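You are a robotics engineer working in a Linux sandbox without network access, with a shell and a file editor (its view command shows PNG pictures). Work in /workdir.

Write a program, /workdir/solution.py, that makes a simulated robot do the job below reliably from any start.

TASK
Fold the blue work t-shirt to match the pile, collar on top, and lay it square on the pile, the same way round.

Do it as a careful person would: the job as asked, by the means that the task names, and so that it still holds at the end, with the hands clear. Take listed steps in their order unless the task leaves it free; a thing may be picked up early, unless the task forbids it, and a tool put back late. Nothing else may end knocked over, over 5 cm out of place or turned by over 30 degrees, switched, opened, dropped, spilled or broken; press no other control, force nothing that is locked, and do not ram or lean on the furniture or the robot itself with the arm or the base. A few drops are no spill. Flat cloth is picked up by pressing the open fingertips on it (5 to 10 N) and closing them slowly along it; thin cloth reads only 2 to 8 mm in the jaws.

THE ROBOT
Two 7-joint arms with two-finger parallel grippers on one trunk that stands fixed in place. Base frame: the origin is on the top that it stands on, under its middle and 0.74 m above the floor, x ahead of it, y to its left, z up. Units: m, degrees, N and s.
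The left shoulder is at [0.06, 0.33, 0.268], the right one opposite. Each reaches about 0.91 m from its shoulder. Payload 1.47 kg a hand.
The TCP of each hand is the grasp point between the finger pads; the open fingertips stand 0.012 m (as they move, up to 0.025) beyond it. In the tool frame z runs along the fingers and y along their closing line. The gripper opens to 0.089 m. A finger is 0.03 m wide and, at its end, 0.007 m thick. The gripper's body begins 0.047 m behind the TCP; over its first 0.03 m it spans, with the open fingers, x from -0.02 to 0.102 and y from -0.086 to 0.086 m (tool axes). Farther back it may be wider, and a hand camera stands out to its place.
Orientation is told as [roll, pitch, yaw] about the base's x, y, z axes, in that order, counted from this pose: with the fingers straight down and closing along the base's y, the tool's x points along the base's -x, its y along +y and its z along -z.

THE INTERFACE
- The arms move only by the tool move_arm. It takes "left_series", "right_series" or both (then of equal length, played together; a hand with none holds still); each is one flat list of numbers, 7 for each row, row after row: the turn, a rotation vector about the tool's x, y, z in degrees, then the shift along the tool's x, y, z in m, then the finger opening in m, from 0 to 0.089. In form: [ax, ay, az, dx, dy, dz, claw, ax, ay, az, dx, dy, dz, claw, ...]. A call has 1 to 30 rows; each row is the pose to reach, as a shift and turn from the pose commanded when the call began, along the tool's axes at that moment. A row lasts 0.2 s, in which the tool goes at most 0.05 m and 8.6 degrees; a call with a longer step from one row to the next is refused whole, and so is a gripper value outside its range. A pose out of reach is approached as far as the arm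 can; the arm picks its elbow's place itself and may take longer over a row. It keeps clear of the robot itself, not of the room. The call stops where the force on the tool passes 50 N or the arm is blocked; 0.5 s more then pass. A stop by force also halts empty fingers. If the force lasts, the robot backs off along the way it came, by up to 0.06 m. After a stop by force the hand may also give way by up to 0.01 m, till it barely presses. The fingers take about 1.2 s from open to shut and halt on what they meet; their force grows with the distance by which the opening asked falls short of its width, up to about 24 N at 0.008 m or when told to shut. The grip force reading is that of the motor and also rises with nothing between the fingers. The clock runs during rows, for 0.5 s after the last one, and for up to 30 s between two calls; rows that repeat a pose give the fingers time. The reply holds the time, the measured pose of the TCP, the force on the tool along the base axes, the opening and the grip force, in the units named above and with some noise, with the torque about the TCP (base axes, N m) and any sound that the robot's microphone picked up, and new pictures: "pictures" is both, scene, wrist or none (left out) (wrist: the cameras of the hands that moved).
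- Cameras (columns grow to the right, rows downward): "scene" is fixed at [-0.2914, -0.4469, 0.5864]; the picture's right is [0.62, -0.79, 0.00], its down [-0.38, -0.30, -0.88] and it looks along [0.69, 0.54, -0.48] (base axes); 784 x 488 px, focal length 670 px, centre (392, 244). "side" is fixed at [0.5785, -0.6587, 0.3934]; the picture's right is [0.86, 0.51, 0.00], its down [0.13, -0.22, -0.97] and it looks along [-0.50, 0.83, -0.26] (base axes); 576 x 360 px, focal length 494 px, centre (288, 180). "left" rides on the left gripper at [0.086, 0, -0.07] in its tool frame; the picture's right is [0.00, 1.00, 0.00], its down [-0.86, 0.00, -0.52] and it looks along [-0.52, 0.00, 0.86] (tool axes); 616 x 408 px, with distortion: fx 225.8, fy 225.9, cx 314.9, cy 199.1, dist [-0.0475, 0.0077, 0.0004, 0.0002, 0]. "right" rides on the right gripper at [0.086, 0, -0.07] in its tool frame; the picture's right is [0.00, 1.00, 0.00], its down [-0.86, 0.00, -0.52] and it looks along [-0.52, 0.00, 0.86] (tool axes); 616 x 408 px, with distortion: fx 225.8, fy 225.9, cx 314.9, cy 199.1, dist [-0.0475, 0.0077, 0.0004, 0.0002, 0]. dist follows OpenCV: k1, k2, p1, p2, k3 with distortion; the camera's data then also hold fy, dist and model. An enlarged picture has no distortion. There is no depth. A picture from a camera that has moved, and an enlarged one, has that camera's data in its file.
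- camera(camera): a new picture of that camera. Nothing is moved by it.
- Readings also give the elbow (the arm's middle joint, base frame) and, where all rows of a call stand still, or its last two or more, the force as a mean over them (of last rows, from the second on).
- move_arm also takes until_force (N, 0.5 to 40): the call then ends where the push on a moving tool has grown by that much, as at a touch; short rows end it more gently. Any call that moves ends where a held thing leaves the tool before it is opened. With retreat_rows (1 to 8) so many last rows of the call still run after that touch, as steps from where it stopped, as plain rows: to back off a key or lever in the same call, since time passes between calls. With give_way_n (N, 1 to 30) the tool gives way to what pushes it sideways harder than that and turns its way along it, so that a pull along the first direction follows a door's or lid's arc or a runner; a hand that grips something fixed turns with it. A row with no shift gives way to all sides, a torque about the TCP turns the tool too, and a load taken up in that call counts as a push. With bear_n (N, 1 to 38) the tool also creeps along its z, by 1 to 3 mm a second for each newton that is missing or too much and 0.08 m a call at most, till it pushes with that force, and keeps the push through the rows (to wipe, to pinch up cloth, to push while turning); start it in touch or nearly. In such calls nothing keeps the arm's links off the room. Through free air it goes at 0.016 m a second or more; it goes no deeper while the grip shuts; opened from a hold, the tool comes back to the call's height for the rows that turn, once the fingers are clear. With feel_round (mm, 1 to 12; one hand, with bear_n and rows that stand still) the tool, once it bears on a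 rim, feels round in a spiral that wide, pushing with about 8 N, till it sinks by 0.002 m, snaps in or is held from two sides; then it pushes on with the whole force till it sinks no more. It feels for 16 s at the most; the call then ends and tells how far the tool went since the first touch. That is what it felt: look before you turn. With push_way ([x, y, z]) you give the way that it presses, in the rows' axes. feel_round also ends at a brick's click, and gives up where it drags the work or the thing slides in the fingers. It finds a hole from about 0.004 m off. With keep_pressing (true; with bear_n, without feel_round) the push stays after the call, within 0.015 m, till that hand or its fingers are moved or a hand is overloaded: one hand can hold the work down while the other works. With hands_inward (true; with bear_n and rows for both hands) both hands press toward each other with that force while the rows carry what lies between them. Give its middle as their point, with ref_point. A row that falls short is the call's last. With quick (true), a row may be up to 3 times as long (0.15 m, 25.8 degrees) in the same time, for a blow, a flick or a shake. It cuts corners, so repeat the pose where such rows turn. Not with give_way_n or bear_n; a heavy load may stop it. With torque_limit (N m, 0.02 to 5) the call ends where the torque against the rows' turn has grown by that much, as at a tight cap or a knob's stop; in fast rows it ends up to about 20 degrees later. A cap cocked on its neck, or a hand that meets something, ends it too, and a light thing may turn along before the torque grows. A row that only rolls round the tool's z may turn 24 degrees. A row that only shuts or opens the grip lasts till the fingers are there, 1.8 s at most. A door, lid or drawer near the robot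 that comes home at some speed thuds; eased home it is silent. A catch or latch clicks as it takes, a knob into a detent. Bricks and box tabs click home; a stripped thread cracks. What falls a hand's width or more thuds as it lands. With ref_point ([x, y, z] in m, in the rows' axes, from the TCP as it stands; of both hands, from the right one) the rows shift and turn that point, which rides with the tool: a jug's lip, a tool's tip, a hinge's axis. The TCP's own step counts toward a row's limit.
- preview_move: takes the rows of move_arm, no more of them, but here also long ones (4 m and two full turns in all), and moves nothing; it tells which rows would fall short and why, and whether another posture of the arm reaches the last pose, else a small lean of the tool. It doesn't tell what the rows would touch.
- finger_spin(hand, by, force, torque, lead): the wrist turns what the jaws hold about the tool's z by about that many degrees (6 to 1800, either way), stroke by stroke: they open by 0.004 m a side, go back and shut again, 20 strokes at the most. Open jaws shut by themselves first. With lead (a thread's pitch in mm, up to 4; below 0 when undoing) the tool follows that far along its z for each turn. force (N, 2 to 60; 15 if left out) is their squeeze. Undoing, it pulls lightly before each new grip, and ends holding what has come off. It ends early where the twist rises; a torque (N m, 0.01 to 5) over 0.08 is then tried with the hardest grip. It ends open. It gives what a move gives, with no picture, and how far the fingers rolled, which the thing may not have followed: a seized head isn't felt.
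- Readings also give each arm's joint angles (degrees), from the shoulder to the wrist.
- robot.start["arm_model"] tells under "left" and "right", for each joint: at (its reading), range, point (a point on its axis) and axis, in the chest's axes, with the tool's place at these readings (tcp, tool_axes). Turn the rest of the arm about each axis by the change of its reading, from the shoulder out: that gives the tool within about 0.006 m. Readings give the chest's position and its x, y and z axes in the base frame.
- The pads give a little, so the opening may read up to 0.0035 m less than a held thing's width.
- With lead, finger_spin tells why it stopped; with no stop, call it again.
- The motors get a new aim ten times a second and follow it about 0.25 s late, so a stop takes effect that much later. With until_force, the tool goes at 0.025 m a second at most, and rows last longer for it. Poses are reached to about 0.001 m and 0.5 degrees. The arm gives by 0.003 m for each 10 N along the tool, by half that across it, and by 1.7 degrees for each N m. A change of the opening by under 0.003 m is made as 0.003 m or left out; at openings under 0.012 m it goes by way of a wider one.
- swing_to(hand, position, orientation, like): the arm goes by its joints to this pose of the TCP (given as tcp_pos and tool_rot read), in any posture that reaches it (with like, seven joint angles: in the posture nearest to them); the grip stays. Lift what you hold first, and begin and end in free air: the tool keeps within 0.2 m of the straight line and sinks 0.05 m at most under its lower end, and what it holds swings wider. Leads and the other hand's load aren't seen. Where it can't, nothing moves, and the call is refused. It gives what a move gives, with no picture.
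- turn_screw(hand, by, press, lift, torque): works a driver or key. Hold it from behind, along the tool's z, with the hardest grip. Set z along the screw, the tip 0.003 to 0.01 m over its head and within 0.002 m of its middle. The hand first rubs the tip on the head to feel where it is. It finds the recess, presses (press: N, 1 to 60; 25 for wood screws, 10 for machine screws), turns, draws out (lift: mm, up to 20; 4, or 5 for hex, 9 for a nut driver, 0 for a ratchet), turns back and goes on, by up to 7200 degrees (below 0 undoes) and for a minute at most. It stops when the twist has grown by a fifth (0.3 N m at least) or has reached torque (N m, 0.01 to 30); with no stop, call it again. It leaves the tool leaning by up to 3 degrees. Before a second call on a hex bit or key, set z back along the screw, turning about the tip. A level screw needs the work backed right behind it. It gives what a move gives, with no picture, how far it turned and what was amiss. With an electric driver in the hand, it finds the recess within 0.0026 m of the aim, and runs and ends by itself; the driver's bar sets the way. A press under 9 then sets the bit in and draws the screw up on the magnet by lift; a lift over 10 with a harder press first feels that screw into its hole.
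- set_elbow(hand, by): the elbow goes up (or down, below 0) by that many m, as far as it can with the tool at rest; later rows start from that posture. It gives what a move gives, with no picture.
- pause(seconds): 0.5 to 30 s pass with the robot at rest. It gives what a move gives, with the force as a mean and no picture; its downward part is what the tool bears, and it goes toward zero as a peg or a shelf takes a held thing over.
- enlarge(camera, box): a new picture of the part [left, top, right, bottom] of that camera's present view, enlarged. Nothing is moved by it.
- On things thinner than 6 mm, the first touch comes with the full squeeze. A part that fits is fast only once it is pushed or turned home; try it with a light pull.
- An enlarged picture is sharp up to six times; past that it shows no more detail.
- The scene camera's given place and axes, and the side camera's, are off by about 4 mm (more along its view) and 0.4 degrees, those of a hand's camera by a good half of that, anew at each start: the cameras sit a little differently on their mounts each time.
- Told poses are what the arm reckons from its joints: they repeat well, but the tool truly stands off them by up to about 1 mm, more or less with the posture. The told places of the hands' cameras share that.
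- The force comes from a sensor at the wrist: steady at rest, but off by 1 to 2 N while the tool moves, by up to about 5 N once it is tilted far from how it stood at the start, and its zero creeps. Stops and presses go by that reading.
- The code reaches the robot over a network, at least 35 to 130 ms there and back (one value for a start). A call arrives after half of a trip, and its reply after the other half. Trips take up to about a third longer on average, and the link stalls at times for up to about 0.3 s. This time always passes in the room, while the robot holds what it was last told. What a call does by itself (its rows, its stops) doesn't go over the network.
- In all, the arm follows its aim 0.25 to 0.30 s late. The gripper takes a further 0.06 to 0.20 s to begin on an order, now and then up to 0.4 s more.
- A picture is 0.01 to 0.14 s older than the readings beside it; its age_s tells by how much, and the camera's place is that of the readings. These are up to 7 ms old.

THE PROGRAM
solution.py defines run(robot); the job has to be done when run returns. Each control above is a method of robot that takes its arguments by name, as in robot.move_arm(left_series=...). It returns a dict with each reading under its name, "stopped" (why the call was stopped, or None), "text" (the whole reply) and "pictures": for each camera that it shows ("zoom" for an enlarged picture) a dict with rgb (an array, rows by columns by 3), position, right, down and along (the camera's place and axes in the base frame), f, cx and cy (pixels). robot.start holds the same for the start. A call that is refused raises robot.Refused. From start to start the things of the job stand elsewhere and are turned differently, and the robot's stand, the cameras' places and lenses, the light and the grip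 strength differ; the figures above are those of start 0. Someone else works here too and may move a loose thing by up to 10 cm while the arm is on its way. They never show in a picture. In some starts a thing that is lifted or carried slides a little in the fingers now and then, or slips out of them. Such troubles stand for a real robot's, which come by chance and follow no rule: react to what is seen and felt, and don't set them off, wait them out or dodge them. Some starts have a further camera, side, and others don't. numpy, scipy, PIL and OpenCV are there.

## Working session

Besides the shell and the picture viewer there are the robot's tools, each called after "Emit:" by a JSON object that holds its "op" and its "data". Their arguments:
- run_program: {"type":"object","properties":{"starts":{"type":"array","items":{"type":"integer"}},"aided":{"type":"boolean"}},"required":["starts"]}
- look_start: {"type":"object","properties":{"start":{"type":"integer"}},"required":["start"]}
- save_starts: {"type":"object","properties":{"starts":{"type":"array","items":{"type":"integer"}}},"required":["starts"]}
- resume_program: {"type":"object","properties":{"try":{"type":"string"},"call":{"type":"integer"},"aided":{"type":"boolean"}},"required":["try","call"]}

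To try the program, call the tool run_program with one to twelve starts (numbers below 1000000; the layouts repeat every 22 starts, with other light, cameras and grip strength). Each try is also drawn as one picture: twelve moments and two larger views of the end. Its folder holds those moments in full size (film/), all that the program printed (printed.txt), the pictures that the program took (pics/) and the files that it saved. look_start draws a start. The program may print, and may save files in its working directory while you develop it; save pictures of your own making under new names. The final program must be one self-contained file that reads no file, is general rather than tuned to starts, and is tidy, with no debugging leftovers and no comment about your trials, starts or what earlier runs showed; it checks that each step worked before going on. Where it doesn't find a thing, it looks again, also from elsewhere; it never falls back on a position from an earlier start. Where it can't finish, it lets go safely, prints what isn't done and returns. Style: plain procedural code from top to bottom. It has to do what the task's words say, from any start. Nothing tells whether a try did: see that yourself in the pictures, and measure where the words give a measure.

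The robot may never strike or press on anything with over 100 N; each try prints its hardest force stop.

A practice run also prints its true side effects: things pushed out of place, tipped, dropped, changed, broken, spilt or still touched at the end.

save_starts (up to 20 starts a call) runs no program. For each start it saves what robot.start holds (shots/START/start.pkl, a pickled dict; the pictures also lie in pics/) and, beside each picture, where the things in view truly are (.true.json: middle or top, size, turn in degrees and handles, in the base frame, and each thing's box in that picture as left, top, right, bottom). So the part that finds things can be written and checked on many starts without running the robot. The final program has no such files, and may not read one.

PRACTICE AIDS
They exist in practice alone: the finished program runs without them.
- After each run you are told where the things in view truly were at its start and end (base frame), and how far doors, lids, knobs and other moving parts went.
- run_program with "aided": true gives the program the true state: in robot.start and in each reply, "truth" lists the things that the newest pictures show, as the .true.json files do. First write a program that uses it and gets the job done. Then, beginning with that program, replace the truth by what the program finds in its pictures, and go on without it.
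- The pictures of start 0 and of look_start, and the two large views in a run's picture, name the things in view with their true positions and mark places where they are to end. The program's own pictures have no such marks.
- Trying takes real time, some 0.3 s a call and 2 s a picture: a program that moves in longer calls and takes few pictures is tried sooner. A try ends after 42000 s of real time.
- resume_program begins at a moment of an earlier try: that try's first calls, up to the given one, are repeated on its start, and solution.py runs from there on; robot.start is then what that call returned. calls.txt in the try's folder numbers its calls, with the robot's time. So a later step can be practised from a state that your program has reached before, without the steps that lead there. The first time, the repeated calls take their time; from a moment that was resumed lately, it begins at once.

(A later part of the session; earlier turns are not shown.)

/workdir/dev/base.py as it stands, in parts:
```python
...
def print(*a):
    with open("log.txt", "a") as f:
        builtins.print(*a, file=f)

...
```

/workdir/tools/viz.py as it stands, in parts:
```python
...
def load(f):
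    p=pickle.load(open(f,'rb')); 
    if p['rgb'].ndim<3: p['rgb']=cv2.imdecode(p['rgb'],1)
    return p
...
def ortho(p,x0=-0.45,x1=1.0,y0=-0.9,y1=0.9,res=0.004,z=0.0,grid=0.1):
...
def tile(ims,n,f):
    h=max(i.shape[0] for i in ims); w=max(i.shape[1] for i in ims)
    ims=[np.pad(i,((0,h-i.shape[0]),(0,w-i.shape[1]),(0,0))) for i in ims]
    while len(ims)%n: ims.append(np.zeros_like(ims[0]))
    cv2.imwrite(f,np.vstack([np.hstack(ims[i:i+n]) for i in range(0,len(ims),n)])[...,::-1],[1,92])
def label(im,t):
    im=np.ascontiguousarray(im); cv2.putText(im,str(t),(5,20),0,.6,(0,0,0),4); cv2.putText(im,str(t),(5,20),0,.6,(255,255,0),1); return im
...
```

```bash
cd /workdir && ls runs/008_start7 runs/010_start7 runs/011_start7 runs/014_start7 runs/005_start0 shots/0 shots/0/pics; cat shots/0/pics/*scene.true.json | head -c 5000; cat tools/sheet.py; cat dev/e2.py dev/e3.py
```

```text
runs/005_start0:
calls.txt
film
film.png
log.txt
near.pkl
pics
printed.txt
solution.py
top_left.pkl
top_right.pkl
zoom.pkl

runs/008_start7:
calls.txt
film
film.png
log.txt
pics
printed.txt
s01_out_scene.pkl
s02_out_side.pkl
s03_low_scene.pkl
s04_low_right.pkl
s05_in_scene.pkl
s06_in_side.pkl
s07_free_scene.pkl
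s08_free_side.pkl
s09_top_left.pkl
s10_top_right.pkl
solution.py

runs/010_start7:
calls.txt
film
film.png
log.txt
pics
printed.txt
s01_above_left.pkl
s02_above_right.pkl
s03_lift_left.pkl
s04_lift_right.pkl
s05_hang_scene.pkl
s06_hang_side.pkl
s07_hang_left.pkl
s08_top_left.pkl
s09_top_right.pkl
solution.py

runs/011_start7:
calls.txt
film
film.png
log.txt
pics
printed.txt
s01_above_left.pkl
s02_above_right.pkl
s03_lift_scene.pkl
s04_hang_scene.pkl
s05_hang_side.pkl
s06_hang_left.pkl
s07_hang_right.pkl
s08_mid_scene.pkl
s09_mid_side.pkl
s10_mid2_scene.pkl
s11_mid2_side.pkl
s12_strip_top.pkl
s13_strip_scene.pkl
s14_strip_side.pkl
s15_above_left.pkl
s16_above_right.pkl
s17_half_scene.pkl
s18_half_scene.pkl
s19_half_side.pkl
s20_half_left.pkl
s21_half_right.pkl
s22_pack_top.pkl
s23_pack_scene.pkl
s24_pack_side.pkl
solution.py

runs/014_start7:
calls.txt
film
film.png
log.txt
pics
printed.txt
s01_above_left.pkl
s02_above_right.pkl
s03_hang_scene.pkl
s04_hang_side.pkl
s05_hang_left.pkl
s06_there_scene.pkl
s07_there_side.pkl
s08_half_scene.pkl
s09_half_side.pkl
s10_down_scene.pkl
s11_down_side.pkl
s12_down_left.pkl
s13_down_right.pkl
s14_drag_scene.pkl
s15_drag_side.pkl
s16_laid_top.pkl
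s17_laid_side.pkl
s18_slid_left.pkl
s19_slid_scene.pkl
s20_slid_top.pkl
s21_slid_side.pkl
solution.py

shots/0:
pics
start.pkl

shots/0/pics:
000_left.json
000_left.png
000_left.true.json
000_right.json
000_right.png
000_right.true.json
000_scene.json
000_scene.png
000_scene.true.json
000_side.json
000_side.png
000_side.true.json
{"time_s": 0.0, "things": [{"name": "blue work t-shirt", "centre": [0.246, -0.046, 0.019], "corners": [[0.386, -0.333, 0.007], [0.176, 0.225, 0.002], [0.084, 0.225, 0.003], [0.299, -0.308, 0.007]], "top_z": 0.066, "own_corners": [[0.33, -0.265, 0.002], [0.164, 0.165, 0.001], [0.09, 0.211, 0.021], [0.361, -0.33, 0.013]], "lies_open": 0.3, "neck": [0.156, -0.067, 0.015], "box": [200, 298, 486, 450]}]}import sys; sys.path.insert(0,'tools')
from viz import *
import os
d=sys.argv[1]; pat=sys.argv[2] if len(sys.argv)>2 else 's[0-9]*'; n=int(sys.argv[3]) if len(sys.argv)>3 else 4; W=int(sys.argv[4]) if len(sys.argv)>4 else 1800
ims=[]
for f in sorted(sum([glob.glob(f'runs/{d}/{q}.pkl') for q in pat.split(',')],[])):
    p=load(f); s=(W//n)/p['rgb'].shape[1]
    im=cv2.resize(p['rgb'],None,fx=s,fy=s,interpolation=cv2.INTER_AREA)
    ims.append(label(marks(p,im,s),f.split('/')[1].split('_')[1][5:]+' '+os.path.basename(f)[:-4]))
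tile(ims,n,'view/a.jpg')

def run(robot):
    begin(robot)
    for h, s in (("right", -1), ("left", 1)):
        note(robot.swing_to(hand=h, position=[0.38, s*0.24, 0.45], orientation=[0, 5, 180], like=[15, -20, 0, 90, 0, 100, 15]))
    snap("left", "top")
    t = S["truth"]; oc = np.array(t["own_corners"])
    a, b = oc[2], oc[3]
    if a[1] < b[1]: a, b = b, a
    u = (a - b) / np.linalg.norm(a - b)
    a = a - u * 0.025; b = b + u * 0.025
    R = rpy(0, 0, 180)
    RL, RR = rpy(0, -22, 180), rpy(0, 0, -90)
    go(left=([a[0], a[1], 0.08], RL), right=([b[0], b[1], 0.08], RR), claw=0.06)
    state("above"); shots("above", ("left", "right"))
    for h, p in (("left", a), ("right", b)):
        go(**{h: ([p[0], p[1], 0.0], None)}, until_force=5, step=0.005)
        state("touch")
        p0, R0 = S[h]
        r = play({h: [(p0, R0, c) for c in np.linspace(0.055, 0, 12)]}, bear_n=7)
        state("closed"); print(r[h + "_grip_force"])
    shots("closed", ("left", "right"))
    go(left=([a[0], a[1], 0.15], None), right=([b[0], b[1], 0.15], None), step=0.02)
    state("lift"); shots("lift", ("left", "right", "scene", "side"))
    go(left=([0.36, 0.33, 0.58], None), right=([0.36, -0.33, 0.58], None), step=0.03)
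    state("high"); shots("high")
    for y in (0.35, 0.37, 0.39, 0.41):
        r = go(left=([0.36, y, 0.58], None), right=([0.36, -y, 0.58], None), step=0.01, hold=3)
        state("wide")
        if abs(r["left_ft_force"][1]) > 5: break
    shots("wide", ("left", "right", "scene", "side"))

def both(c, z, ang, d, lean=0, **kw):
    e = np.array([np.cos(np.radians(ang)), np.sin(np.radians(ang))])
    a, b = np.array(c) - e * d / 2, np.array(c) + e * d / 2
    go(left=at_tip([*a, z], tilt(rpy(0, 0, 180 + ang), [1, 0, 0], -lean)), right=at_tip([*b, z], tilt(rpy(0, 0, 180 + ang), [1, 0, 0], lean)), **kw)
    state("at")

def run(robot):
    begin(robot)
    y, x0, x1 = 0.0, 0.284, 0.504
    go(left=([x0, y + 0.1, 0.25], rpy(0, 0, 180)), right=([x1, y - 0.1, 0.25], rpy(0, 0, 180)), step=0.048, turn=8.4)
    pinch({"left": ([x0, y], rpy(0, 0, 180)), "right": ([x1, y], rpy(0, 0, 180))}, z=0.008)
    c = (x0 + x1) / 2; d = x1 - x0
    both([c, y - 0.15], 0.22, 0, d, 25); shots("tent")
    both([c, y + 0.02], 0.10, 0, d, 25); shots("tent")
    both([c, y + 0.29], 0.06, 0, d, 28)
    both([c, y + 0.32], 0.02, 0, d, 28); shots("tent")
    claws(0.03)
    both([c, y + 0.30], 0.12, 0, d, 28)
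    P = rect("pack")
    y0 = np.percentile(P[:, 1], 1.5)
    xs = P[abs(P[:, 1] - y0 - 0.05) < 0.01, 0]
    x0, x1 = xs.min() + 0.025, xs.max() - 0.025
    ya, yb = [P[abs(P[:, 0] - x) < 0.01, 1].min() + 0.04 for x in (x0, x1)]
    y = (ya + yb) / 2
    go(left=([x0, y + 0.1, 0.25], rpy(0, 0, 180)), right=([x1, y - 0.1, 0.25], rpy(0, 0, 180)), step=0.048, turn=8.4)
    pinch({"left": ([x0, ya], rpy(0, 0, 180)), "right": ([x1, yb], rpy(0, 0, 180))}, z=0.012, w=0.06, rows=(0.045, 0.03, 0.016, 0))
    c = (x0 + x1) / 2; d = x1 - x0
    both([c, y + 0.15], 0.2, 0, d, 15); shots("up", ("scene",))
    both([c, y + 0.15], 0.37, 0, d, 15); shots("up")
    both([0.3, 0.0], 0.37, -90, d, 15, hold=3); shots("turned", ("scene", "side", "left"))
    both([0.26, 0.0], 0.30, -90, d, 15)
    both([0.56, 0.0], 0.025, -90, d, 15)
    claws(0.04)
    both([0.56, 0.0], 0.12, -90, d, 15)
    P = rect("laid"); shots("laid", ("scene",))
    yc = P[:, 1].mean(); x = P[abs(P[:, 1] - yc) < 0.01, 0].min() + 0.025
    go(right=([0.4, -0.3, 0.4], None))
    pinch({"left": ([x, yc], rpy(0, 0, 90))}, z=0.012)
    go(left=at_tip([x - 0.01, yc, 0.02], rpy(0, 0, 90)))
    go(left=at_tip([x - 0.13, yc, 0.02], rpy(0, 0, 90)), step=0.02)
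    claws(0.03, ("left",))
    go(left=at_tip([x - 0.1, yc, 0.15], rpy(0, 0, 90)))
    go(left=([0.4, 0.3, 0.4], None))
    rect("dragged"); shots("dragged", ("scene", "side"))
```

View /workdir/start0/pics/000_scene.png

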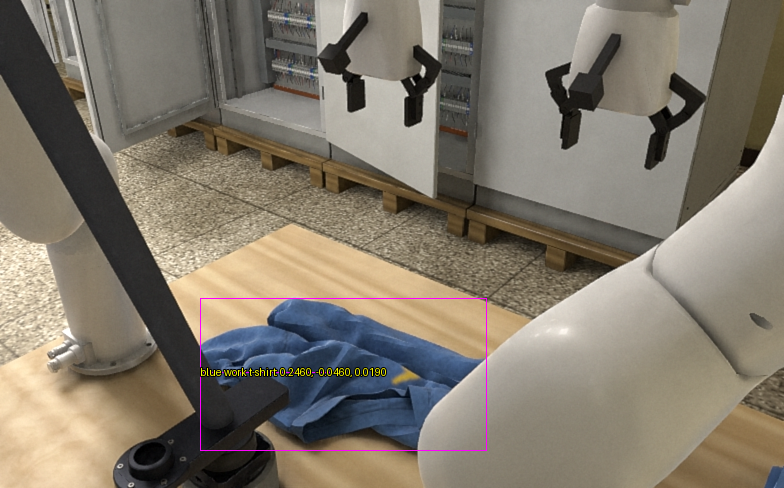

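```bash
cd /workdir && cat > tools/t1.py <<'E'
import sys; sys.path.insert(0,'tools')
from viz import *
ims=[]
for s in (0,1,2,3,5,8,9,10,15,16,17,18):
    a=[ortho(load(f'runs/005_start{s}/top_{h}.pkl'),-0.3,0.9,-0.9,0.9,0.004) for h in('left','right')]
    im=a[0].copy(); im[:,225:]=a[1][:,225:]
    ims.append(label(im,s))
tile(ims,4,'view/a.jpg')
ims=[label(ortho(load(f),0,0.7,-0.45,0.45,0.0015,0.005),f) for f in ['runs/008_start7/s09_top_left.pkl','runs/010_start7/s08_top_left.pkl','runs/011_start7/s12_strip_top.pkl']]
ims.append(ortho(load('runs/014_start7/s16_laid_top.pkl'),-0.05,0.5,0.3,0.85,0.0012,0.07))
tile(ims,2,'view/b.jpg')
E
python3 tools/t1.py
```

```text
(no output)
```

View /workdir/view/a.jpg

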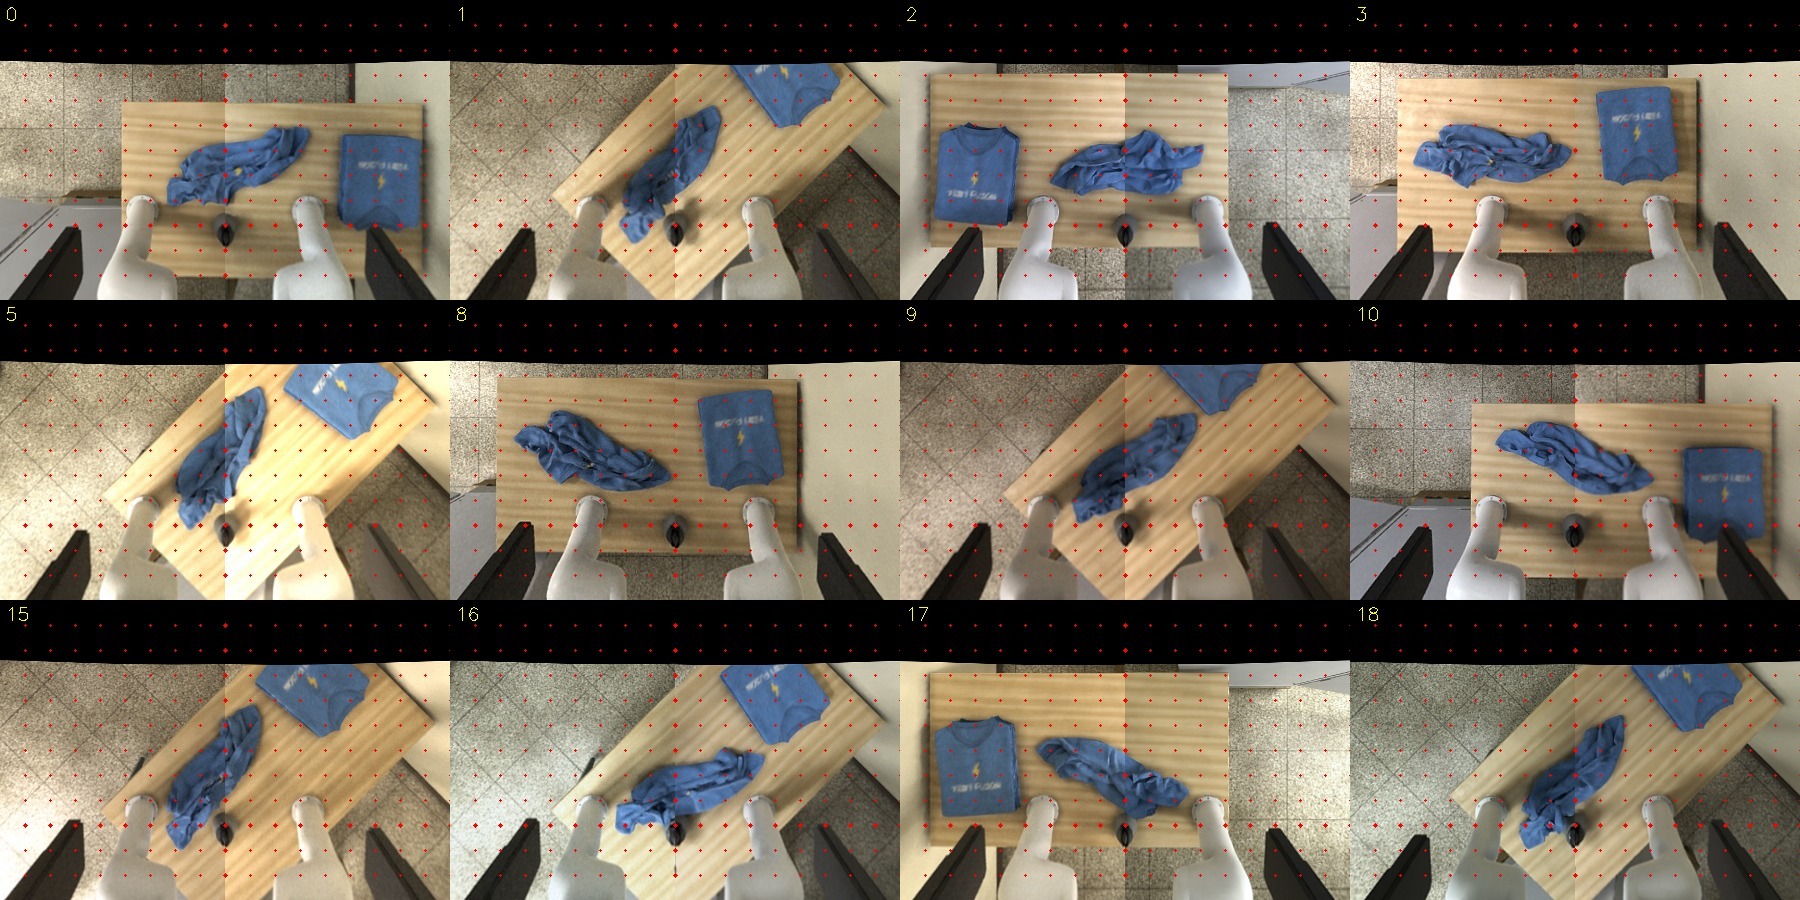

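View /workdir/view/b.jpg

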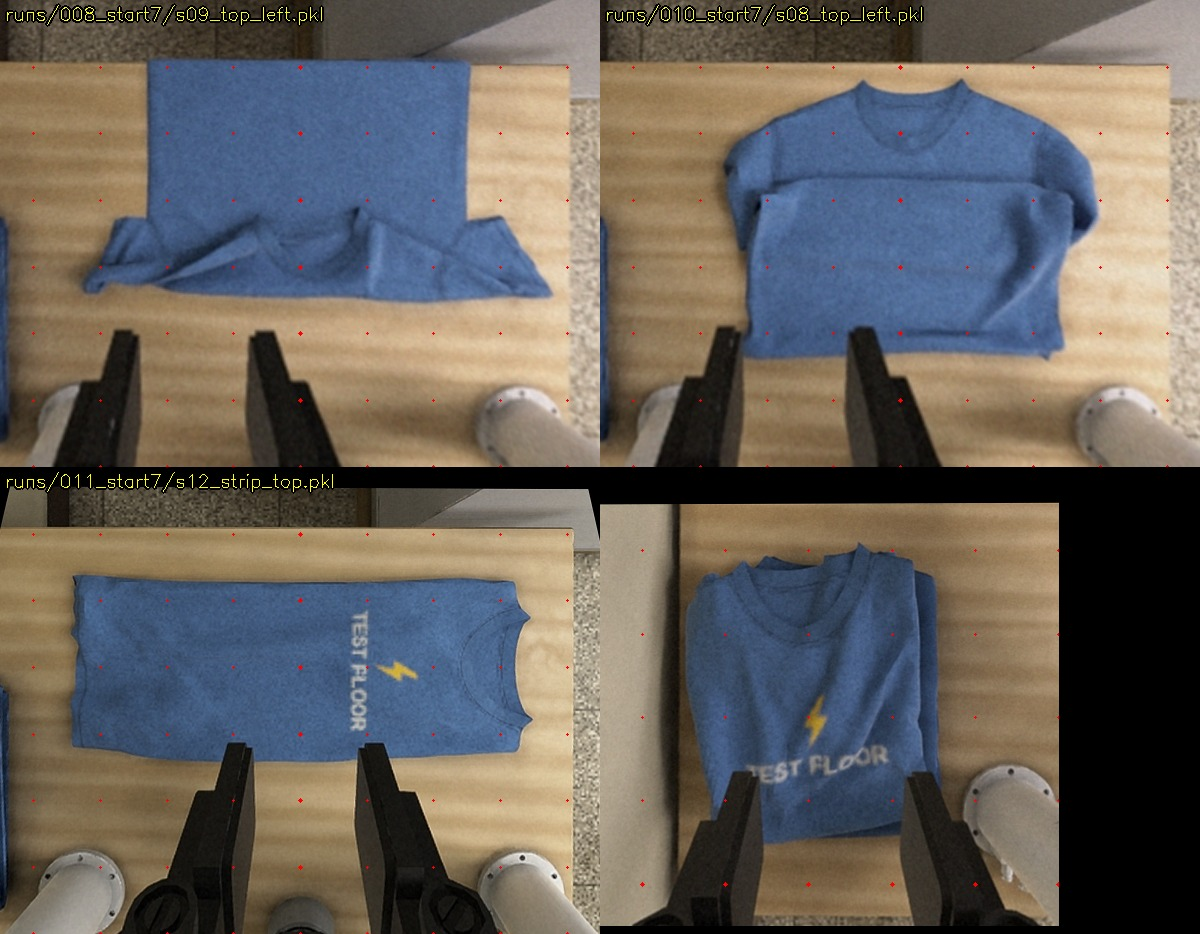

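```bash
cd /workdir && python3 -c "
import pickle,pprint
s=pickle.load(open('shots/0/start.pkl','rb'))
pprint.pprint(s['arm_model'],width=200); print([k for k in s])
s=pickle.load(open('shots/1/start.pkl','rb'))
pprint.pprint(s['arm_model']['left'],width=200)
"; cut -c1-330 runs/014_start7/log.txt | head -40; head -c 1500 runs/014_start7/calls.txt
```

```text
{'left': {'at': [48.68, -16.08, -10.61, 118.89, -3.04, 76.93, -140.86],
          'axis': [[0.0, 0.0, -1.0], [0.751, 0.6603, 0.0], [0.1828, -0.208, -0.9609], [0.6213, 0.7819, -0.051], [-0.7554, 0.615, 0.2259], [0.6315, 0.7754, 0.0006], [-0.0006, -0.0003, 1.0]],
          'point': [[0.06, 0.33, 0.0], [0.06, 0.33, 0.0], [0.0064, 0.3909, 0.2816], [0.0464, 0.3601, 0.2959], [0.3213, 0.1415, 0.2939], [0.3213, 0.1415, 0.2939], [0.3803, 0.0936, 0.1969]],
          'range': [[-175.0, 175.0], [-116.0, 118.0], [-175.0, 175.0], [-3.0, 181.0], [-175.0, 175.0], [-95.0, 178.0], [-175.0, 175.0]],
          'slides': [False, False, False, False, False, False, False],
          'tcp': [0.3804, 0.0936, 0.0471],
          'tool_axes': [[-1.0, 0.0003, -0.0006], [0.0003, 1.0, 0.0003], [0.0006, 0.0003, -1.0]]},
 'right': {'at': [80.17, -32.26, -46.48, 120.38, -22.96, 83.58, -138.8],
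           'axis': [[0.0, 0.0, 1.0], [-0.9853, 0.1707, 0.0], [-0.0911, -0.5259, 0.8457], [-0.5739, 0.7217, 0.387], [0.7482, 0.6542, -0.1107], [-0.6583, 0.7527, -0.0008], [0.0014, 0.0002, -1.0]],
           'point': [[0.06, -0.33, 0.0], [0.06, -0.33, 0.0], [0.0333, -0.4841, 0.2478], [0.076, -0.4605, 0.2671], [0.3581, -0.2539, 0.3001], [0.3581, -0.2539, 0.3001], [0.4154, -0.2039, 0.2032]],
           'range': [[-175.0, 175.0], [-116.0, 118.0], [-175.0, 175.0], [-3.0, 181.0], [-175.0, 175.0], [-95.0, 178.0], [-175.0, 175.0]],
           'slides': [False, False, False, False, False, False, False],
           'tcp': [0.4156, -0.2038, 0.0534],
           'tool_axes': [[-1.0, 0.0005, -0.0014], [0.0005, 1.0, 0.0002], [0.0014, 0.0002, -1.0]]}}
['stopped', 'text', 'time', 'left_tcp_pos', 'left_tool_rot', 'left_ft_force', 'left_wrist_torque', 'left_gripper_width', 'left_grip_force', 'left_joint angles', 'left_elbow', 'right_tcp_pos', 'right_tool_rot', 'right_ft_force', 'right_wrist_torque', 'right_gripper_width', 'right_grip_force', 'right_joint angles', 'right_elbow', 'chest position', 'chest axes', 'pictures', 'arm_model']
{'at': [70.83, -30.14, -40.75, 122.04, -19.31, 82.14, -143.11],
 'axis': [[0.0, 0.0, -1.0], [0.9446, 0.3284, 0.0], [0.1649, -0.4743, -0.8648], [0.5302, 0.782, -0.3278], [-0.7925, 0.5945, 0.1363], [0.6, 0.8, -0.0003], [-0.0002, 0.0005, 1.0]],
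 'point': [[0.06, 0.33, 0.0], [0.06, 0.33, 0.0], [0.0117, 0.469, 0.2534], [0.0554, 0.4477, 0.2734], [0.3501, 0.2587, 0.2991], [0.3501, 0.2587, 0.2991], [0.411, 0.213, 0.2022]],
 'range': [[-175.0, 175.0], [-116.0, 118.0], [-175.0, 175.0], [-3.0, 181.0], [-175.0, 175.0], [-95.0, 178.0], [-175.0, 175.0]],
 'slides': [False, False, False, False, False, False, False],
 'tcp': [0.411, 0.213, 0.0524],
 'tool_axes': [[-1.0, -0.0002, -0.0002], [-0.0002, 1.0, -0.0005], [0.0002, -0.0005, -1.0]]}
via t=129.2 wall=45854 | l [0.4764, 0.0051, 0.227] [-0.2, -11.9, -179.9] w=0.0299 F=[0.1, -0.1, 0.4] q=[59, 21, -30, 90, 16, 81, 26] | r [0.3087, 0.0042, 0.2293] [-0.1, 24.7, 179.9] w=0.0299 F=[0.3, 0.8, 0.3] q=[44, -19, 17, 140, -21, 47, 74]
above t=130.8 wall=45855 | l [0.4732, 0.0057, 0.0763] [0.2, -12.1, 180.0] w=0.07 F=[0.3, -0.3, 0.7] q=[58, 31, -27, 102, 23, 61, 20] | r [0.3126, 0.0056, 0.078] [0.3, 24.9, -179.6] w=0.07 F=[0.5, 0.6, -0.3] q=[36, 2, 21, 146, -52, 28, 103]
    truth s01_above_left [0.396, -0.017, 0.007] 0.026 [[0.452, 0.333, 0.013], [0.308, 0.326, 0.001], [0.459, -0.167, 0.006], [0.337, -0.19, 0.013]] 0.51 [0.396, -0.324, 0.002]
down t=132.5 wall=45861 | l [0.4739, 0.0052, 0.0272] [0.2, -12.1, 180.0] w=0.07 F=[0.0, -0.4, 0.6] q=[57, 36, -24, 103, 26, 56, 18] | r [0.3124, 0.0045, 0.0299] [-0.1, 25.0, 179.8] w=0.07 F=[0.7, 0.0, -0.2] q=[37, 11, 19, 143, -68, 26, 118]
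shut t=142.3 wall=45996 | l [0.4754, 0.0037, 0.031] [-0.2, -11.5, 180.0] w=0.0077 F=[0.5, 0.2, 6.4] q=[57, 36, -24, 103, 25, 56, 19] | r [0.3132, 0.0062, 0.0327] [-0.6, 25.4, 179.7] w=0.0071 F=[0.7, 0.7, 7.9] q=[37, 11, 19, 143, -69, 26, 119]
via t=145.2 wall=46038 | l [0.4765, 0.0066, 0.4033] [0.0, -12.3, 180.0] w=0.0071 F=[-0.4, -0.2, -0.9] q=[49, 28, -28, 50, 19, 114, 30] | r [0.3102, 0.0058, 0.404] [0.4, 24.7, -179.6] w=0.0068 F=[0.4, 0.8, -0.7] q=[43, -21, 17, 114, -15, 74, 62]
    truth s03_hang_scene [0.392, 0.007, 0.237] 0.408 [[0.471, 0.012, 0.062], [0.327, 0.015, 0.059], [0.384, 0.029, 0.176], [0.388, -0.009, 0.167]] 0.08 [0.378, -0.018, 0.07]
    truth s04_hang_side [0.392, 0.009, 0.236] 0.407 [[0.473, 0.014, 0.062], [0.326, 0.019, 0.06], [0.384, 0.032, 0.176], [0.388, -0.005, 0.167]] 0.07 [0.378, -0.012, 0.069]
    truth s05_hang_left [0.392, 0.008, 0.236] 0.407 [[0.474, 0.015, 0.061], [0.326, 0.019, 0.059], [0.385, 0.031, 0.176], [0.388, -0.007, 0.167]] 0.08 [0.378, -0.016, 0.069]
via t=149.8 wall=46102 | l [0.5512, 0.5409, 0.4241] [-0.1, 0.0, -110.1] w=0.0068 F=[-0.3, -0.8, -0.2] q=[12, 23, -54, 62, 19, 102, 35] | r [0.491, 0.3799, 0.4245] [16.6, 63.9, -100.0] w=0.0068 F=[-0.5, 2.2, -0.9] q=[47, 39, 16, 64, -14, 12, -3]
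    truth s06_there_scene [0.529, 0.472, 0.263] 0.441 [[0.549, 0.561, 0.08], [0.539, 0.431, 0.095], [0.502, 0.471, 0.209], [0.544, 0.464, 0.181]] 0.08 [0.573, 0.425, 0.105]
    truth s07_there_side [0.529, 0.472, 0.263] 0.441 [[0.551, 0.56, 0.081], [0.535, 0.432, 0.094], [0.502, 0.472, 0.209], [0.541, 0.465, 0.181]] 0.08 [0.565, 0.426, 0.104]
0.22 0.5 85 every row is in reach
0.18 0.5 95 every row is in reach
0.18 0.5 110 every row is in reach
0.14 0.5 110 every row is in reach
0.1 0.49 120 right hand would fall short: row 2 (row 2: the arm would meet the robot's body; short by 0.016 m and 2.0 degrees; no clear posture reaches the last pose from here)
0.06 0.48 125 right hand would fall short: row 2 (row 2: the arm would meet the robot's body; short by 0.069 m and 9.0 degrees; no clear posture reaches the last pose from here)
via t=154.2 wall=46168 | l [0.3319, 0.6195, 0.225] [0.1, -0.2, -109.8] w=0.0068 F=[0.1, -0.1, -0.1] q=[17, -27, -57, 130, -24, 66, 43] | r [0.2791, 0.4592, 0.225] [-19.9, 52.5, -119.4] w=0.0068 F=[-0.4, 0.9, -0.7] q=[56, 48, 24, 77, -10, 3, 2]
    truth s08_half_scene [0.366, 0.532, 0.094] 0.235 [[0.509, 0.59, 0.011], [0.451, 0.441, 0.005], [0.389, 0.52, 0.072], [0.43, 0.513, 0.038]] 0.17 [0.472, 0.461, 0.002]
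via t=156.9 wall=46220 | l [0.238, 0.6461, 0.1092] [0.0, 0.2, -105.1] w=0.0068 F=[0.7, -0.6, 0.5] q=[9, -26, -70, 146, -34, 47, 40] | r [0.202, 0.4804, 0.1112] [-31.1, 47.7, -119.4] w=0.0068 F=[-0.1, 1.2, -0.3] q=[53, 66, 38, 72, -11, 0, -6]
    truth s10_down_scene [0.337, 0.539, 0.065] 0.12 [[0.508, 0.59, 0.011], [0.453, 0.444, 0.005], [0.381, 0.522, 0.072], [0.424, 0.511, 0.046]] 0.23 [0.462, 0.466, 0.002]
via t=162.1 wall=46314 | l [0.238, 0.6461, 0.1093] [0.0, 0.2, -105.1] w=0.0068 F=[0.7, -0.4, 0.3] q=[9, -26, -70, 146, -34, 47, 40] | r [0.3933, 0.09, 0.3273] [-5.9, 29.6, -141.2] w=0.0348 F=[-0.3, 1.1, -0.5] q=[17, -11, 31, 122, 10, 37, 4]
via t=164.8 wall=46362 | l [0.0648, 0.665, 0.1] [-0.2, 0.1, -88.0] w=0.0068 F=[1.7, -0.1, 1.2] q=[-19, -36, -71, 151, -46, 52, 37] | r [0.3933, 0.0907, 0.3269] [-5.8, 29.5, -141.1] w=0.0348 F=[-0.2, 1.2, -0.3] q=[17, -11, 32, 122, 9, 37, 4]
    truth s14_drag_scene [0.218, 0.604, 0.072] 0.103 [[0.371, 0.726, 0.069], [0.396, 0.572, 0.069], [0.267, 0.603, 0.071], [0.298, 0.621, 0.066]] 0.26 [0.379, 0.608, 0.067]
via t=167.9 wall=46406 | l [0.0644, 0.665, 0.2046] [0.2, 0.1, -88.0] w=0.0399 F=[0.1, 0.1, 0.1] q=[-25, -46, -54, 142, -37, 72, 35] | r [0.3934, 0.0904, 0.3276] [-5.8, 29.5, -141.1] w=0.0348 F=[-0.3, 0.9, -0.3] q=[17, -11, 32, 122, 9, 37, 4]
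via t=171.9 wall=46411 | l [0.2399, 0.5818, 0.4699] [0.1, 17.9, -179.8] w=0.0399 F=[0.0, 0.6, 0.2] q=[10, -53, -34, 109, -22, 98, -23] | r [0.3934, 0.0904, 0.3274] [-5.8, 29.5, -141.1] w=0.0348 F=[-0.5, 1.2, -0.1] q=[17, -11, 32, 122, 9, 37, 4]
    truth s16_laid_top [0.218, 0.604, 0.071] 0.099 [[0.371, 0.727, 0.068], [0.396, 0.572, 0.069], [0.267, 0.603, 0.071], [0.298, 0.62, 0.065]] 0.26 [0.379, 0.608, 0.068]
via t=175.4 wall=46414 | l [0.2308, 0.5792, 0.1327] [0.1, 0.0, 179.8] w=0.0399 F=[-0.2, 0.3, 0.1] q=[7, -50, -61, 154, -48, 65, -17] | r [0.3934, 0.0904, 0.3274] [-5.8, 29.5, -141.1] w=0.0348 F=[-0.4, 1.3, -0.2] q=[17, -11, 32, 122, 9, 37, 4]
stopped: stopped in row 13 (left hand): the force on the tool changed by as much as was asked; the commanded pose now lies on the row's line, as far along as the tool got
touch t=180.3 wall=46445 | l [0.2311, 0.58, 0.083] [0.1, 0.0, 179.8] w=0.0887 F=[-0.4, 0.7, 1.8] q=[11, -45, -72, 157, -54, 55, -15] | r [0.3934, 0.0904, 0.3274] [-5.8, 29.5, -141.1] w=0.0348 F=[-0.3, 1.2, -0.2] q=[17, -11, 32, 122, 9, 37, 4]
slid t=182.6 wall=46487 | l [0.2507, 0.5604, 0.0813] [0.0, 0.2, -172.0] w=0.0887 F=[-1.4, 1.4, 1.7] q=[13, -42, -69, 158, -52, 52, -4] | r [0.3934, 0.0903, 0.3274] [-5.8, 29.5, -141.1] w=0.0348 F=[-0.3, 1.0, -0.1] q=[17, -11, 32, 122, 9, 37, 4]
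    truth s18_slid_left [0.222, 0.6, 0.07] 0.104 [[0.371, 0.726, 0.069], [0.396, 0.569, 0.067], [0.284, 0.598, 0.064], [0.304, 0.612, 0.064]] 0.26 [0.383, 0.605, 0.067]
via t=187.1 wall=46522 | l [0.2417, 0.5802, 0.4691] [0.2, 17.8, -179.6] w=0.0887 F=[0.4, 0.5, -0.1] q=[13, -55, -34, 109, -24, 99, -20] | r [0.3934, 0.0903, 0.3274] [-5.8, 29.5, -141.1] w=0.0348 F=[-0.6, 1.1, -0.1] q=[17, -11, 32, 122, 9, 37, 4]
    truth s20_slid_top [0.222, 0.601, 0.071] 0.102 [[0.371, 0.727, 0.069], [0.396, 0.569, 0.067], [0.284, 0.598, 0.064], [0.303, 0.614, 0.064]] 0.26 [0.383, 0.605, 0.067]
[{'name': 'blue work t-shirt', 'centre': [0.222, 0.601, 0.071], 'corners': [[0.058, 0.709, 0.089], [0.087, 0.455, 0.079], [0.392, 0.474, 0.073], [0.359, 0.75, 0.039]], 'top_z': 0.102, 'own_corners': [[0.371, 0.727, 0.069], [0.396, 0.569, 0.067], [0.284, 0.598, 0.064], [0.303, 0.614, 0.064]], 'lies_open': 0.26, 'neck': [0.383, 0.
1 4.0 s swing_to
2 8.4 s swing_to
3 8.5 s camera
4 11.8 s move_arm
5 12.0 s camera
6 12.1 s camera
7 15.5 s move_arm
8 21.6 s move_arm
9 25.1 s move_arm
10 34.6 s move_arm
11 34.7 s camera
12 34.8 s camera
13 37.0 s move_arm
14 37.1 s camera
15 37.2 s camera
16 37.4 s camera
17 37.6 s camera
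18 41.6 s move_arm
19 43.6 s move_arm
20 46.1 s move_arm
21 46.3 s camera
22 47.6 s move_arm
23 49.8 s move_arm
24 49.9 s camera
25 51.7 s move_arm
26 53.2 s move_arm
27 54.7 s move_arm
28 57.6 s move_arm
29 57.7 s camera
30 57.9 s camera
31 60.9 s move_arm
32 63.2 s move_arm
33 63.3 s camera
34 63.6 s camera
35 64.9 s move_arm
36 68.6 s move_arm
37 71.5 s move_arm
38 71.7 s camera
39 71.9 s camera
40 75.6 s move_arm
41 75.7 s camera
42 75.9 s camera
43 76.0 s camera
44 79.4 s move_arm
45 80.9 s move_arm
46 83.5 s move_arm
47 84.9 s move_arm
48 86.4 s move_arm
49 87.9 s move_arm
50 91.6 s move_arm
51 91.8 s camera
52 91.9 s camera
53 94.8 s move_arm
54 98.6 s move_arm
55 98.7 s camera
56 98.8 s camera
57 100.2 s move_arm
58 104.1 s move_arm
59 107.0 s move_arm
60 107.1 s camera
61 109.4 s move_arm
62 112.2 s move_arm
63 112.3 s camera
64 112.5 s camera
65 112.7 s camera
66 112.8 s camera
67 115.4 s move_arm
68 115.5 s camera
69 115.7 s camera
70 117.4 s move_arm
71 117.6 s camera
72 117.7 s camera
73 119.5 s move_arm
74 121.8 s move_arm
75 123.2 s move_arm
76 126.2 s move_arm
77 126.3 s enlarge
78 126.5 s camera
79 126.7 s camera
80 129.2 s move_arm
81 130.8 s move_arm
82 130.9 s camera
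8
```

```bash
cd /workdir && python3 - <<'E'
import json,glob,sys
sys.path.insert(0,'tools')
from viz import *
D={}
for s in range(40):
    for f in glob.glob(f'shots/{s}/pics/*.true.json'):
        for t in json.load(open(f))['things']: D.setdefault(s%22,{}).setdefault(t['name'],{})[s]=t
for f in glob.glob('runs/005*/*.pkl'):
    s=int(f.split('start')[1].split('/')[0])
    for t in load(f)['truth'] or []: D.setdefault(s%22,{}).setdefault(t['name'],{}).setdefault(s,t)
pickle.dump(D,open('dev/truth.pkl','wb'))
print(D[3])
for s in sorted(D):
    print(s,[(n[:22],[(k,t.get('top',t.get('centre')),t.get('turn_deg',t.get('yaw'))) for k,t in v.items()]) for n,v in D[s].items()])
E
```

```text
{'blue work t-shirt': {3: {'name': 'blue work t-shirt', 'centre': [0.293, 0.327, 0.019], 'corners': [[0.332, 0.606, 0.002], [0.244, 0.643, 0.002], [0.249, 0.046, 0.008], [0.305, 0.016, 0.008]], 'top_z': 0.072, 'own_corners': [[0.279, 0.09, 0.002], [0.301, 0.55, 0.002], [0.243, 0.627, 0.018], [0.28, 0.023, 0.012]], 'lies_open': 0.3, 'neck': [0.209, 0.361, 0.034], 'box': [-2, -17, 441, 146]}, 25: {'name': 'blue work t-shirt', 'centre': [0.293, 0.327, 0.019], 'corners': [[0.332, 0.606, 0.002], [0.244, 0.643, 0.002], [0.249, 0.046, 0.008], [0.305, 0.016, 0.008]], 'top_z': 0.072, 'own_corners': [[0.279, 0.09, 0.002], [0.301, 0.55, 0.002], [0.243, 0.627, 0.018], [0.28, 0.023, 0.012]], 'lies_open': 0.3, 'neck': [0.209, 0.361, 0.034], 'box': [-2, -16, 470, 129]}}, 'folded work t-shirt': {3: {'name': 'folded work t-shirt', 'centre': [0.347, -0.253, 0.009], 'size': [0.286, 0.372, 0.02], 'yaw': 93.0, 'tilt': 0, 'foot_top_z': [-0.004, 0.022]}, 25: {'name': 'folded work t-shirt', 'centre': [0.353, -0.249, 0.029], 'size': [0.286, 0.372, 0.02], 'yaw': 96.0, 'tilt': 0, 'foot_top_z': [0.016, 0.041]}}}
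0 [('blue work t-shirt', [(0, [0.246, -0.046, 0.019], None), (22, [0.246, -0.046, 0.019], None)])]
1 [('blue work t-shirt', [(1, [0.218, 0.029, 0.022], None), (23, [0.218, 0.029, 0.022], None)]), ('folded work t-shirt', [(1, [0.58, -0.432, 0.009], 126.0)])]
2 [('blue work t-shirt', [(2, [0.234, -0.007, 0.019], None), (24, [0.234, -0.008, 0.019], None)]), ('folded work t-shirt', [(2, [0.234, 0.564, 0.029], -94.0)])]
3 [('blue work t-shirt', [(3, [0.293, 0.327, 0.019], None), (25, [0.293, 0.327, 0.019], None)]), ('folded work t-shirt', [(3, [0.347, -0.253, 0.009], 93.0), (25, [0.353, -0.249, 0.029], 96.0)])]
4 [('blue work t-shirt', [(4, [0.273, 0.305, 0.019], None), (26, [0.273, 0.305, 0.019], None)]), ('folded work t-shirt', [(4, [0.36, -0.254, 0.029], 90.0), (26, [0.36, -0.254, 0.029], 90.0)])]
5 [('blue work t-shirt', [(5, [0.28, 0.023, 0.019], None), (27, [0.28, 0.023, 0.019], None)]), ('folded work t-shirt', [(5, [0.544, -0.473, 0.009], 141.0), (27, [0.547, -0.457, 0.049], 142.0)])]
6 [('blue work t-shirt', [(6, [0.207, -0.007, 0.019], None), (28, [0.207, -0.007, 0.019], None)])]
7 [('blue work t-shirt', [(7, [0.222, 0.047, 0.019], None), (29, [0.222, 0.047, 0.019], None)])]
8 [('blue work t-shirt', [(8, [0.283, 0.324, 0.018], None), (30, [0.283, 0.324, 0.018], None)]), ('folded work t-shirt', [(8, [0.342, -0.261, 0.029], 99.0), (30, [0.337, -0.27, 0.009], 96.0)])]
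9 [('blue work t-shirt', [(9, [0.245, -0.028, 0.02], None), (31, [0.245, -0.028, 0.02], None)]), ('folded work t-shirt', [(9, [0.631, -0.333, 0.029], 135.0), (31, [0.631, -0.333, 0.029], 135.0)])]
10 [('blue work t-shirt', [(10, [0.273, -0.003, 0.02], None), (32, [0.273, -0.003, 0.02], None)])]
11 [('blue work t-shirt', [(11, [0.277, 0.023, 0.019], None), (33, [0.277, 0.023, 0.019], None)]), ('folded work t-shirt', [(11, [0.566, -0.397, 0.009], 127.0), (33, [0.567, -0.391, 0.029], 130.0)])]
12 [('blue work t-shirt', [(12, [0.26, 0.023, 0.019], None), (34, [0.26, 0.023, 0.019], None)]), ('folded work t-shirt', [(12, [0.543, -0.443, 0.009], 126.0)])]
13 [('blue work t-shirt', [(13, [0.313, 0.324, 0.018], None), (35, [0.313, 0.324, 0.018], None)]), ('folded work t-shirt', [(13, [0.351, -0.257, 0.009], 83.0), (35, [0.351, -0.257, 0.009], 83.0)])]
14 [('blue work t-shirt', [(14, [0.303, 0.267, 0.019], None), (36, [0.303, 0.267, 0.019], None)]), ('folded work t-shirt', [(14, [0.351, -0.233, 0.009], 87.0), (36, [0.351, -0.233, 0.009], 87.0)])]
15 [('blue work t-shirt', [(15, [0.209, 0.049, 0.02], None), (37, [0.209, 0.049, 0.02], None)]), ('folded work t-shirt', [(15, [0.551, -0.366, 0.009], 138.0), (37, [0.551, -0.366, 0.009], 138.0)])]
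16 [('blue work t-shirt', [(16, [0.152, -0.049, 0.02], None), (38, [0.152, -0.049, 0.02], None)]), ('folded work t-shirt', [(16, [0.516, -0.4, 0.009], 123.0), (38, [0.516, -0.4, 0.009], 123.0)])]
17 [('blue work t-shirt', [(17, [0.206, 0.053, 0.02], None), (39, [0.206, 0.053, 0.02], None)]), ('folded work t-shirt', [(17, [0.265, 0.576, 0.009], -87.0), (39, [0.265, 0.576, 0.009], -87.0)])]
18 [('blue work t-shirt', [(18, [0.189, 0.013, 0.02], None)])]
19 [('blue work t-shirt', [(19, [0.299, 0.019, 0.019], None)]), ('folded work t-shirt', [(19, [0.556, -0.421, 0.009], 137.0)])]
20 [('blue work t-shirt', [(20, [0.35, 0.254, 0.019], None)]), ('folded work t-shirt', [(20, [0.341, -0.244, 0.009], 98.0)])]
21 [('blue work t-shirt', [(21, [0.296, 0.019, 0.019], None)]), ('folded work t-shirt', [(21, [0.528, -0.452, 0.009], 121.0)])]
```

```bash
cd /workdir && cat > tools/t2.py <<'E'
import pickle,re,glob,numpy as np
from scipy.spatial.transform import Rotation as Rot
s=pickle.load(open('shots/0/start.pkl','rb'))
DOWN=np.diag([-1.,1,-1])
def rpy(v): return Rot.from_euler('xyz',v,degrees=True).as_matrix()@DOWN
def fk(h,q):
    m=s['arm_model'][h]; R=np.eye(3); t=np.array(s['chest position'],float); ax=[];pt=[]
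    for a,p,q0,qi in zip(m['axis'],m['point'],m['at'],q):
        a=np.array(a)/np.linalg.norm(a); p=np.array(p); ax.append(R@a); pt.append(R@p+t)
        Q=Rot.from_rotvec(a*np.radians(qi-q0)).as_matrix(); t=t+R@(p-Q@p); R=R@Q
    tcp=R@np.array(m['tcp'])+t; T=R@np.array(m['tool_axes']).T
    J=np.array([np.r_[np.cross(a,tcp-p),a] for a,p in zip(ax,pt)]).T
    return tcp,T,J,pt
def follow(h,q,p1,R1,W):
    q=np.array(q,float); p0,R0,_,_=fk(h,q); v=Rot.from_matrix(R0.T@R1).as_rotvec()
    for t in list(np.linspace(0,1,25))+[1,1]:
        p=p0+(p1-p0)*t; R=R0@Rot.from_rotvec(v*t).as_matrix()
        a,B,J,_=fk(h,q); e=np.r_[p-a,Rot.from_matrix(R@B.T).as_rotvec()]
        Jw=J*W; q+=np.degrees(W*(Jw.T@np.linalg.solve(Jw@Jw.T+1e-6*np.eye(6),e)))
    return q
for f in sorted(glob.glob('runs/01[0-3]*/log.txt')):
    prev={}
    for l in open(f):
        for h,p,r,q in re.findall(r'\| (\w) (\[.*?\]) (\[.*?\]) w=.*?q=(\[.*?\])',l):
            h={'l':'left','r':'right'}[h]; p,r,q=np.array(eval(p)),rpy(eval(r)),eval(q)
            if h in prev and l.startswith('at ') and np.linalg.norm(p-prev[h][0])>.08:
                qq=follow(h,prev[h][1],p,r,np.ones(7))
                print(h[0],'fkerr %.3f'%np.linalg.norm(fk(h,q)[0]-p),prev[h][1][:3],'->',q[:3],'pred',np.round(qq[:3]), 'elbow err %.3f'%np.linalg.norm(fk(h,q)[3][3]-fk(h,qq)[3][3]))
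            prev[h]=(p,q)
E
python3 tools/t2.py
```

```text
l fkerr 0.004 [48, -17, 0] -> [44, -44, -13] pred [ 46. -45. -14.] elbow err 0.007
r fkerr 0.003 [59, -17, -11] -> [54, -46, -21] pred [ 55. -47. -22.] elbow err 0.006
l fkerr 0.005 [44, -44, -13] -> [41, -16, -14] pred [ 41. -16. -14.] elbow err 0.003
r fkerr 0.010 [54, -46, -21] -> [54, -17, -22] pred [ 53. -17. -22.] elbow err 0.003
l fkerr 0.010 [41, -16, -14] -> [44, -39, -8] pred [ 44. -40.  -9.] elbow err 0.005
r fkerr 0.005 [54, -17, -22] -> [55, -41, -14] pred [ 55. -41. -14.] elbow err 0.001
l fkerr 0.007 [44, -39, -8] -> [44, -19, -22] pred [ 44. -19. -23.] elbow err 0.002
r fkerr 0.004 [55, -41, -14] -> [56, -21, -32] pred [ 57. -22. -33.] elbow err 0.005
l fkerr 0.004 [44, -19, -22] -> [45, -60, -8] pred [ 45. -61.  -7.] elbow err 0.004
r fkerr 0.007 [56, -21, -32] -> [51, -62, -17] pred [ 51. -62. -16.] elbow err 0.002
l fkerr 0.004 [47, -22, 6] -> [44, -56, -11] pred [ 43. -56. -10.] elbow err 0.004
r fkerr 0.006 [58, -22, -6] -> [51, -57, -18] pred [ 52. -57. -18.] elbow err 0.003
l fkerr 0.004 [37, -19, 26] -> [42, -55, 14] pred [ 43. -56.  14.] elbow err 0.004
r fkerr 0.007 [42, 48, 2] -> [34, 29, 1] pred [37. 29. -2.] elbow err 0.006
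l fkerr 0.005 [42, -55, 14] -> [52, -55, -6] pred [ 52. -55.  -7.] elbow err 0.002
r fkerr 0.008 [34, 29, 1] -> [24, 14, -10] pred [23. 14. -9.] elbow err 0.002
l fkerr 0.006 [52, -55, -6] -> [71, 7, -77] pred [ 72.   7. -77.] elbow err 0.002
r fkerr 0.014 [24, 14, -10] -> [19, 2, -17] pred [ 19.   3. -17.] elbow err 0.003
l fkerr 0.004 [71, 7, -77] -> [56, -71, -23] pred [ 63. -74. -25.] elbow err 0.038
r fkerr 0.005 [19, 2, -17] -> [21, -62, -7] pred [ 19. -62.  -6.] elbow err 0.008
l fkerr 0.009 [56, -71, -23] -> [66, -47, -55] pred [ 67. -47. -56.] elbow err 0.002
r fkerr 0.008 [21, -62, -7] -> [23, -27, -18] pred [ 23. -27. -18.] elbow err 0.000
l fkerr 0.007 [66, -47, -55] -> [117, -37, -113] pred [ 118.  -37. -114.] elbow err 0.003
r fkerr 0.011 [23, -27, -18] -> [24, 16, -20] pred [ 24.  16. -20.] elbow err 0.001
l fkerr 0.010 [117, -37, -113] -> [104, -31, -96] pred [105. -31. -97.] elbow err 0.003
r fkerr 0.010 [24, 16, -20] -> [25, 5, -22] pred [ 26.   5. -23.] elbow err 0.000
l fkerr 0.007 [111, 17, -52] -> [116, -23, -54] pred [116. -23. -54.] elbow err 0.001
r fkerr 0.018 [36, 31, 0] -> [35, 15, 0] pred [36. 16.  0.] elbow err 0.005
l fkerr 0.007 [116, -23, -54] -> [120, -13, -53] pred [122. -14. -54.] elbow err 0.005
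r fkerr 0.009 [35, 15, 0] -> [33, 13, 0] pred [34. 13. -1.] elbow err 0.001
l fkerr 0.005 [120, -13, -53] -> [71, -61, -67] pred [ 71. -61. -67.] elbow err 0.000
r fkerr 0.013 [33, 13, 0] -> [51, 71, 3] pred [51. 71.  4.] elbow err 0.002
l fkerr 0.006 [63, 9, -7] -> [63, -4, -2] pred [65. -5. -4.] elbow err 0.003
r fkerr 0.003 [36, 31, 0] -> [12, -3, -1] pred [13. -3. -2.] elbow err 0.001
l fkerr 0.004 [63, -4, -2] -> [64, -17, -15] pred [ 63. -17. -14.] elbow err 0.003
r fkerr 0.010 [12, -3, -1] -> [23, 17, 9] pred [24. 17.  9.] elbow err 0.003
l fkerr 0.005 [64, -17, -15] -> [19, -36, -42] pred [ 19. -37. -42.] elbow err 0.004
r fkerr 0.019 [23, 17, 9] -> [45, 53, 7] pred [46. 53.  7.] elbow err 0.004
l fkerr 0.008 [26, -24, -55] -> [13, -48, -35] pred [ 13. -48. -35.] elbow err 0.002
r fkerr 0.016 [48, 63, 6] -> [46, 50, 6] pred [47. 50.  6.] elbow err 0.005
l fkerr 0.008 [27, 4, 21] -> [18, -48, -4] pred [ 20. -49.  -5.] elbow err 0.008
r fkerr 0.016 [46, 40, -7] -> [46, 40, -1] pred [47. 40. -2.] elbow err 0.004
l fkerr 0.005 [18, -48, -4] -> [18, -46, -3] pred [ 19. -46.  -4.] elbow err 0.003
r fkerr 0.013 [46, 40, -1] -> [45, 52, 0] pred [45. 52. -0.] elbow err 0.002
l fkerr 0.008 [18, -46, -3] -> [48, -37, -10] pred [ 47. -37.  -9.] elbow err 0.003
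r fkerr 0.005 [45, 52, 0] -> [37, -36, -3] pred [ 66. 444. 214.] elbow err 0.456
l fkerr 0.006 [48, -37, -10] -> [47, -46, -6] pred [ 48. -46.  -7.] elbow err 0.005
r fkerr 0.006 [37, -36, -3] -> [38, -46, 0] pred [ 38. -46.   0.] elbow err 0.002
l fkerr 0.013 [47, -46, -6] -> [42, 28, -24] pred [ 41.  28. -23.] elbow err 0.003
r fkerr 0.012 [38, -46, 0] -> [31, 26, -13] pred [ 31.  27. -13.] elbow err 0.004
l fkerr 0.008 [42, 28, -24] -> [44, 17, -28] pred [ 45.  18. -29.] elbow err 0.005
r fkerr 0.009 [31, 26, -13] -> [33, 16, -16] pred [ 33.  17. -16.] elbow err 0.003
```

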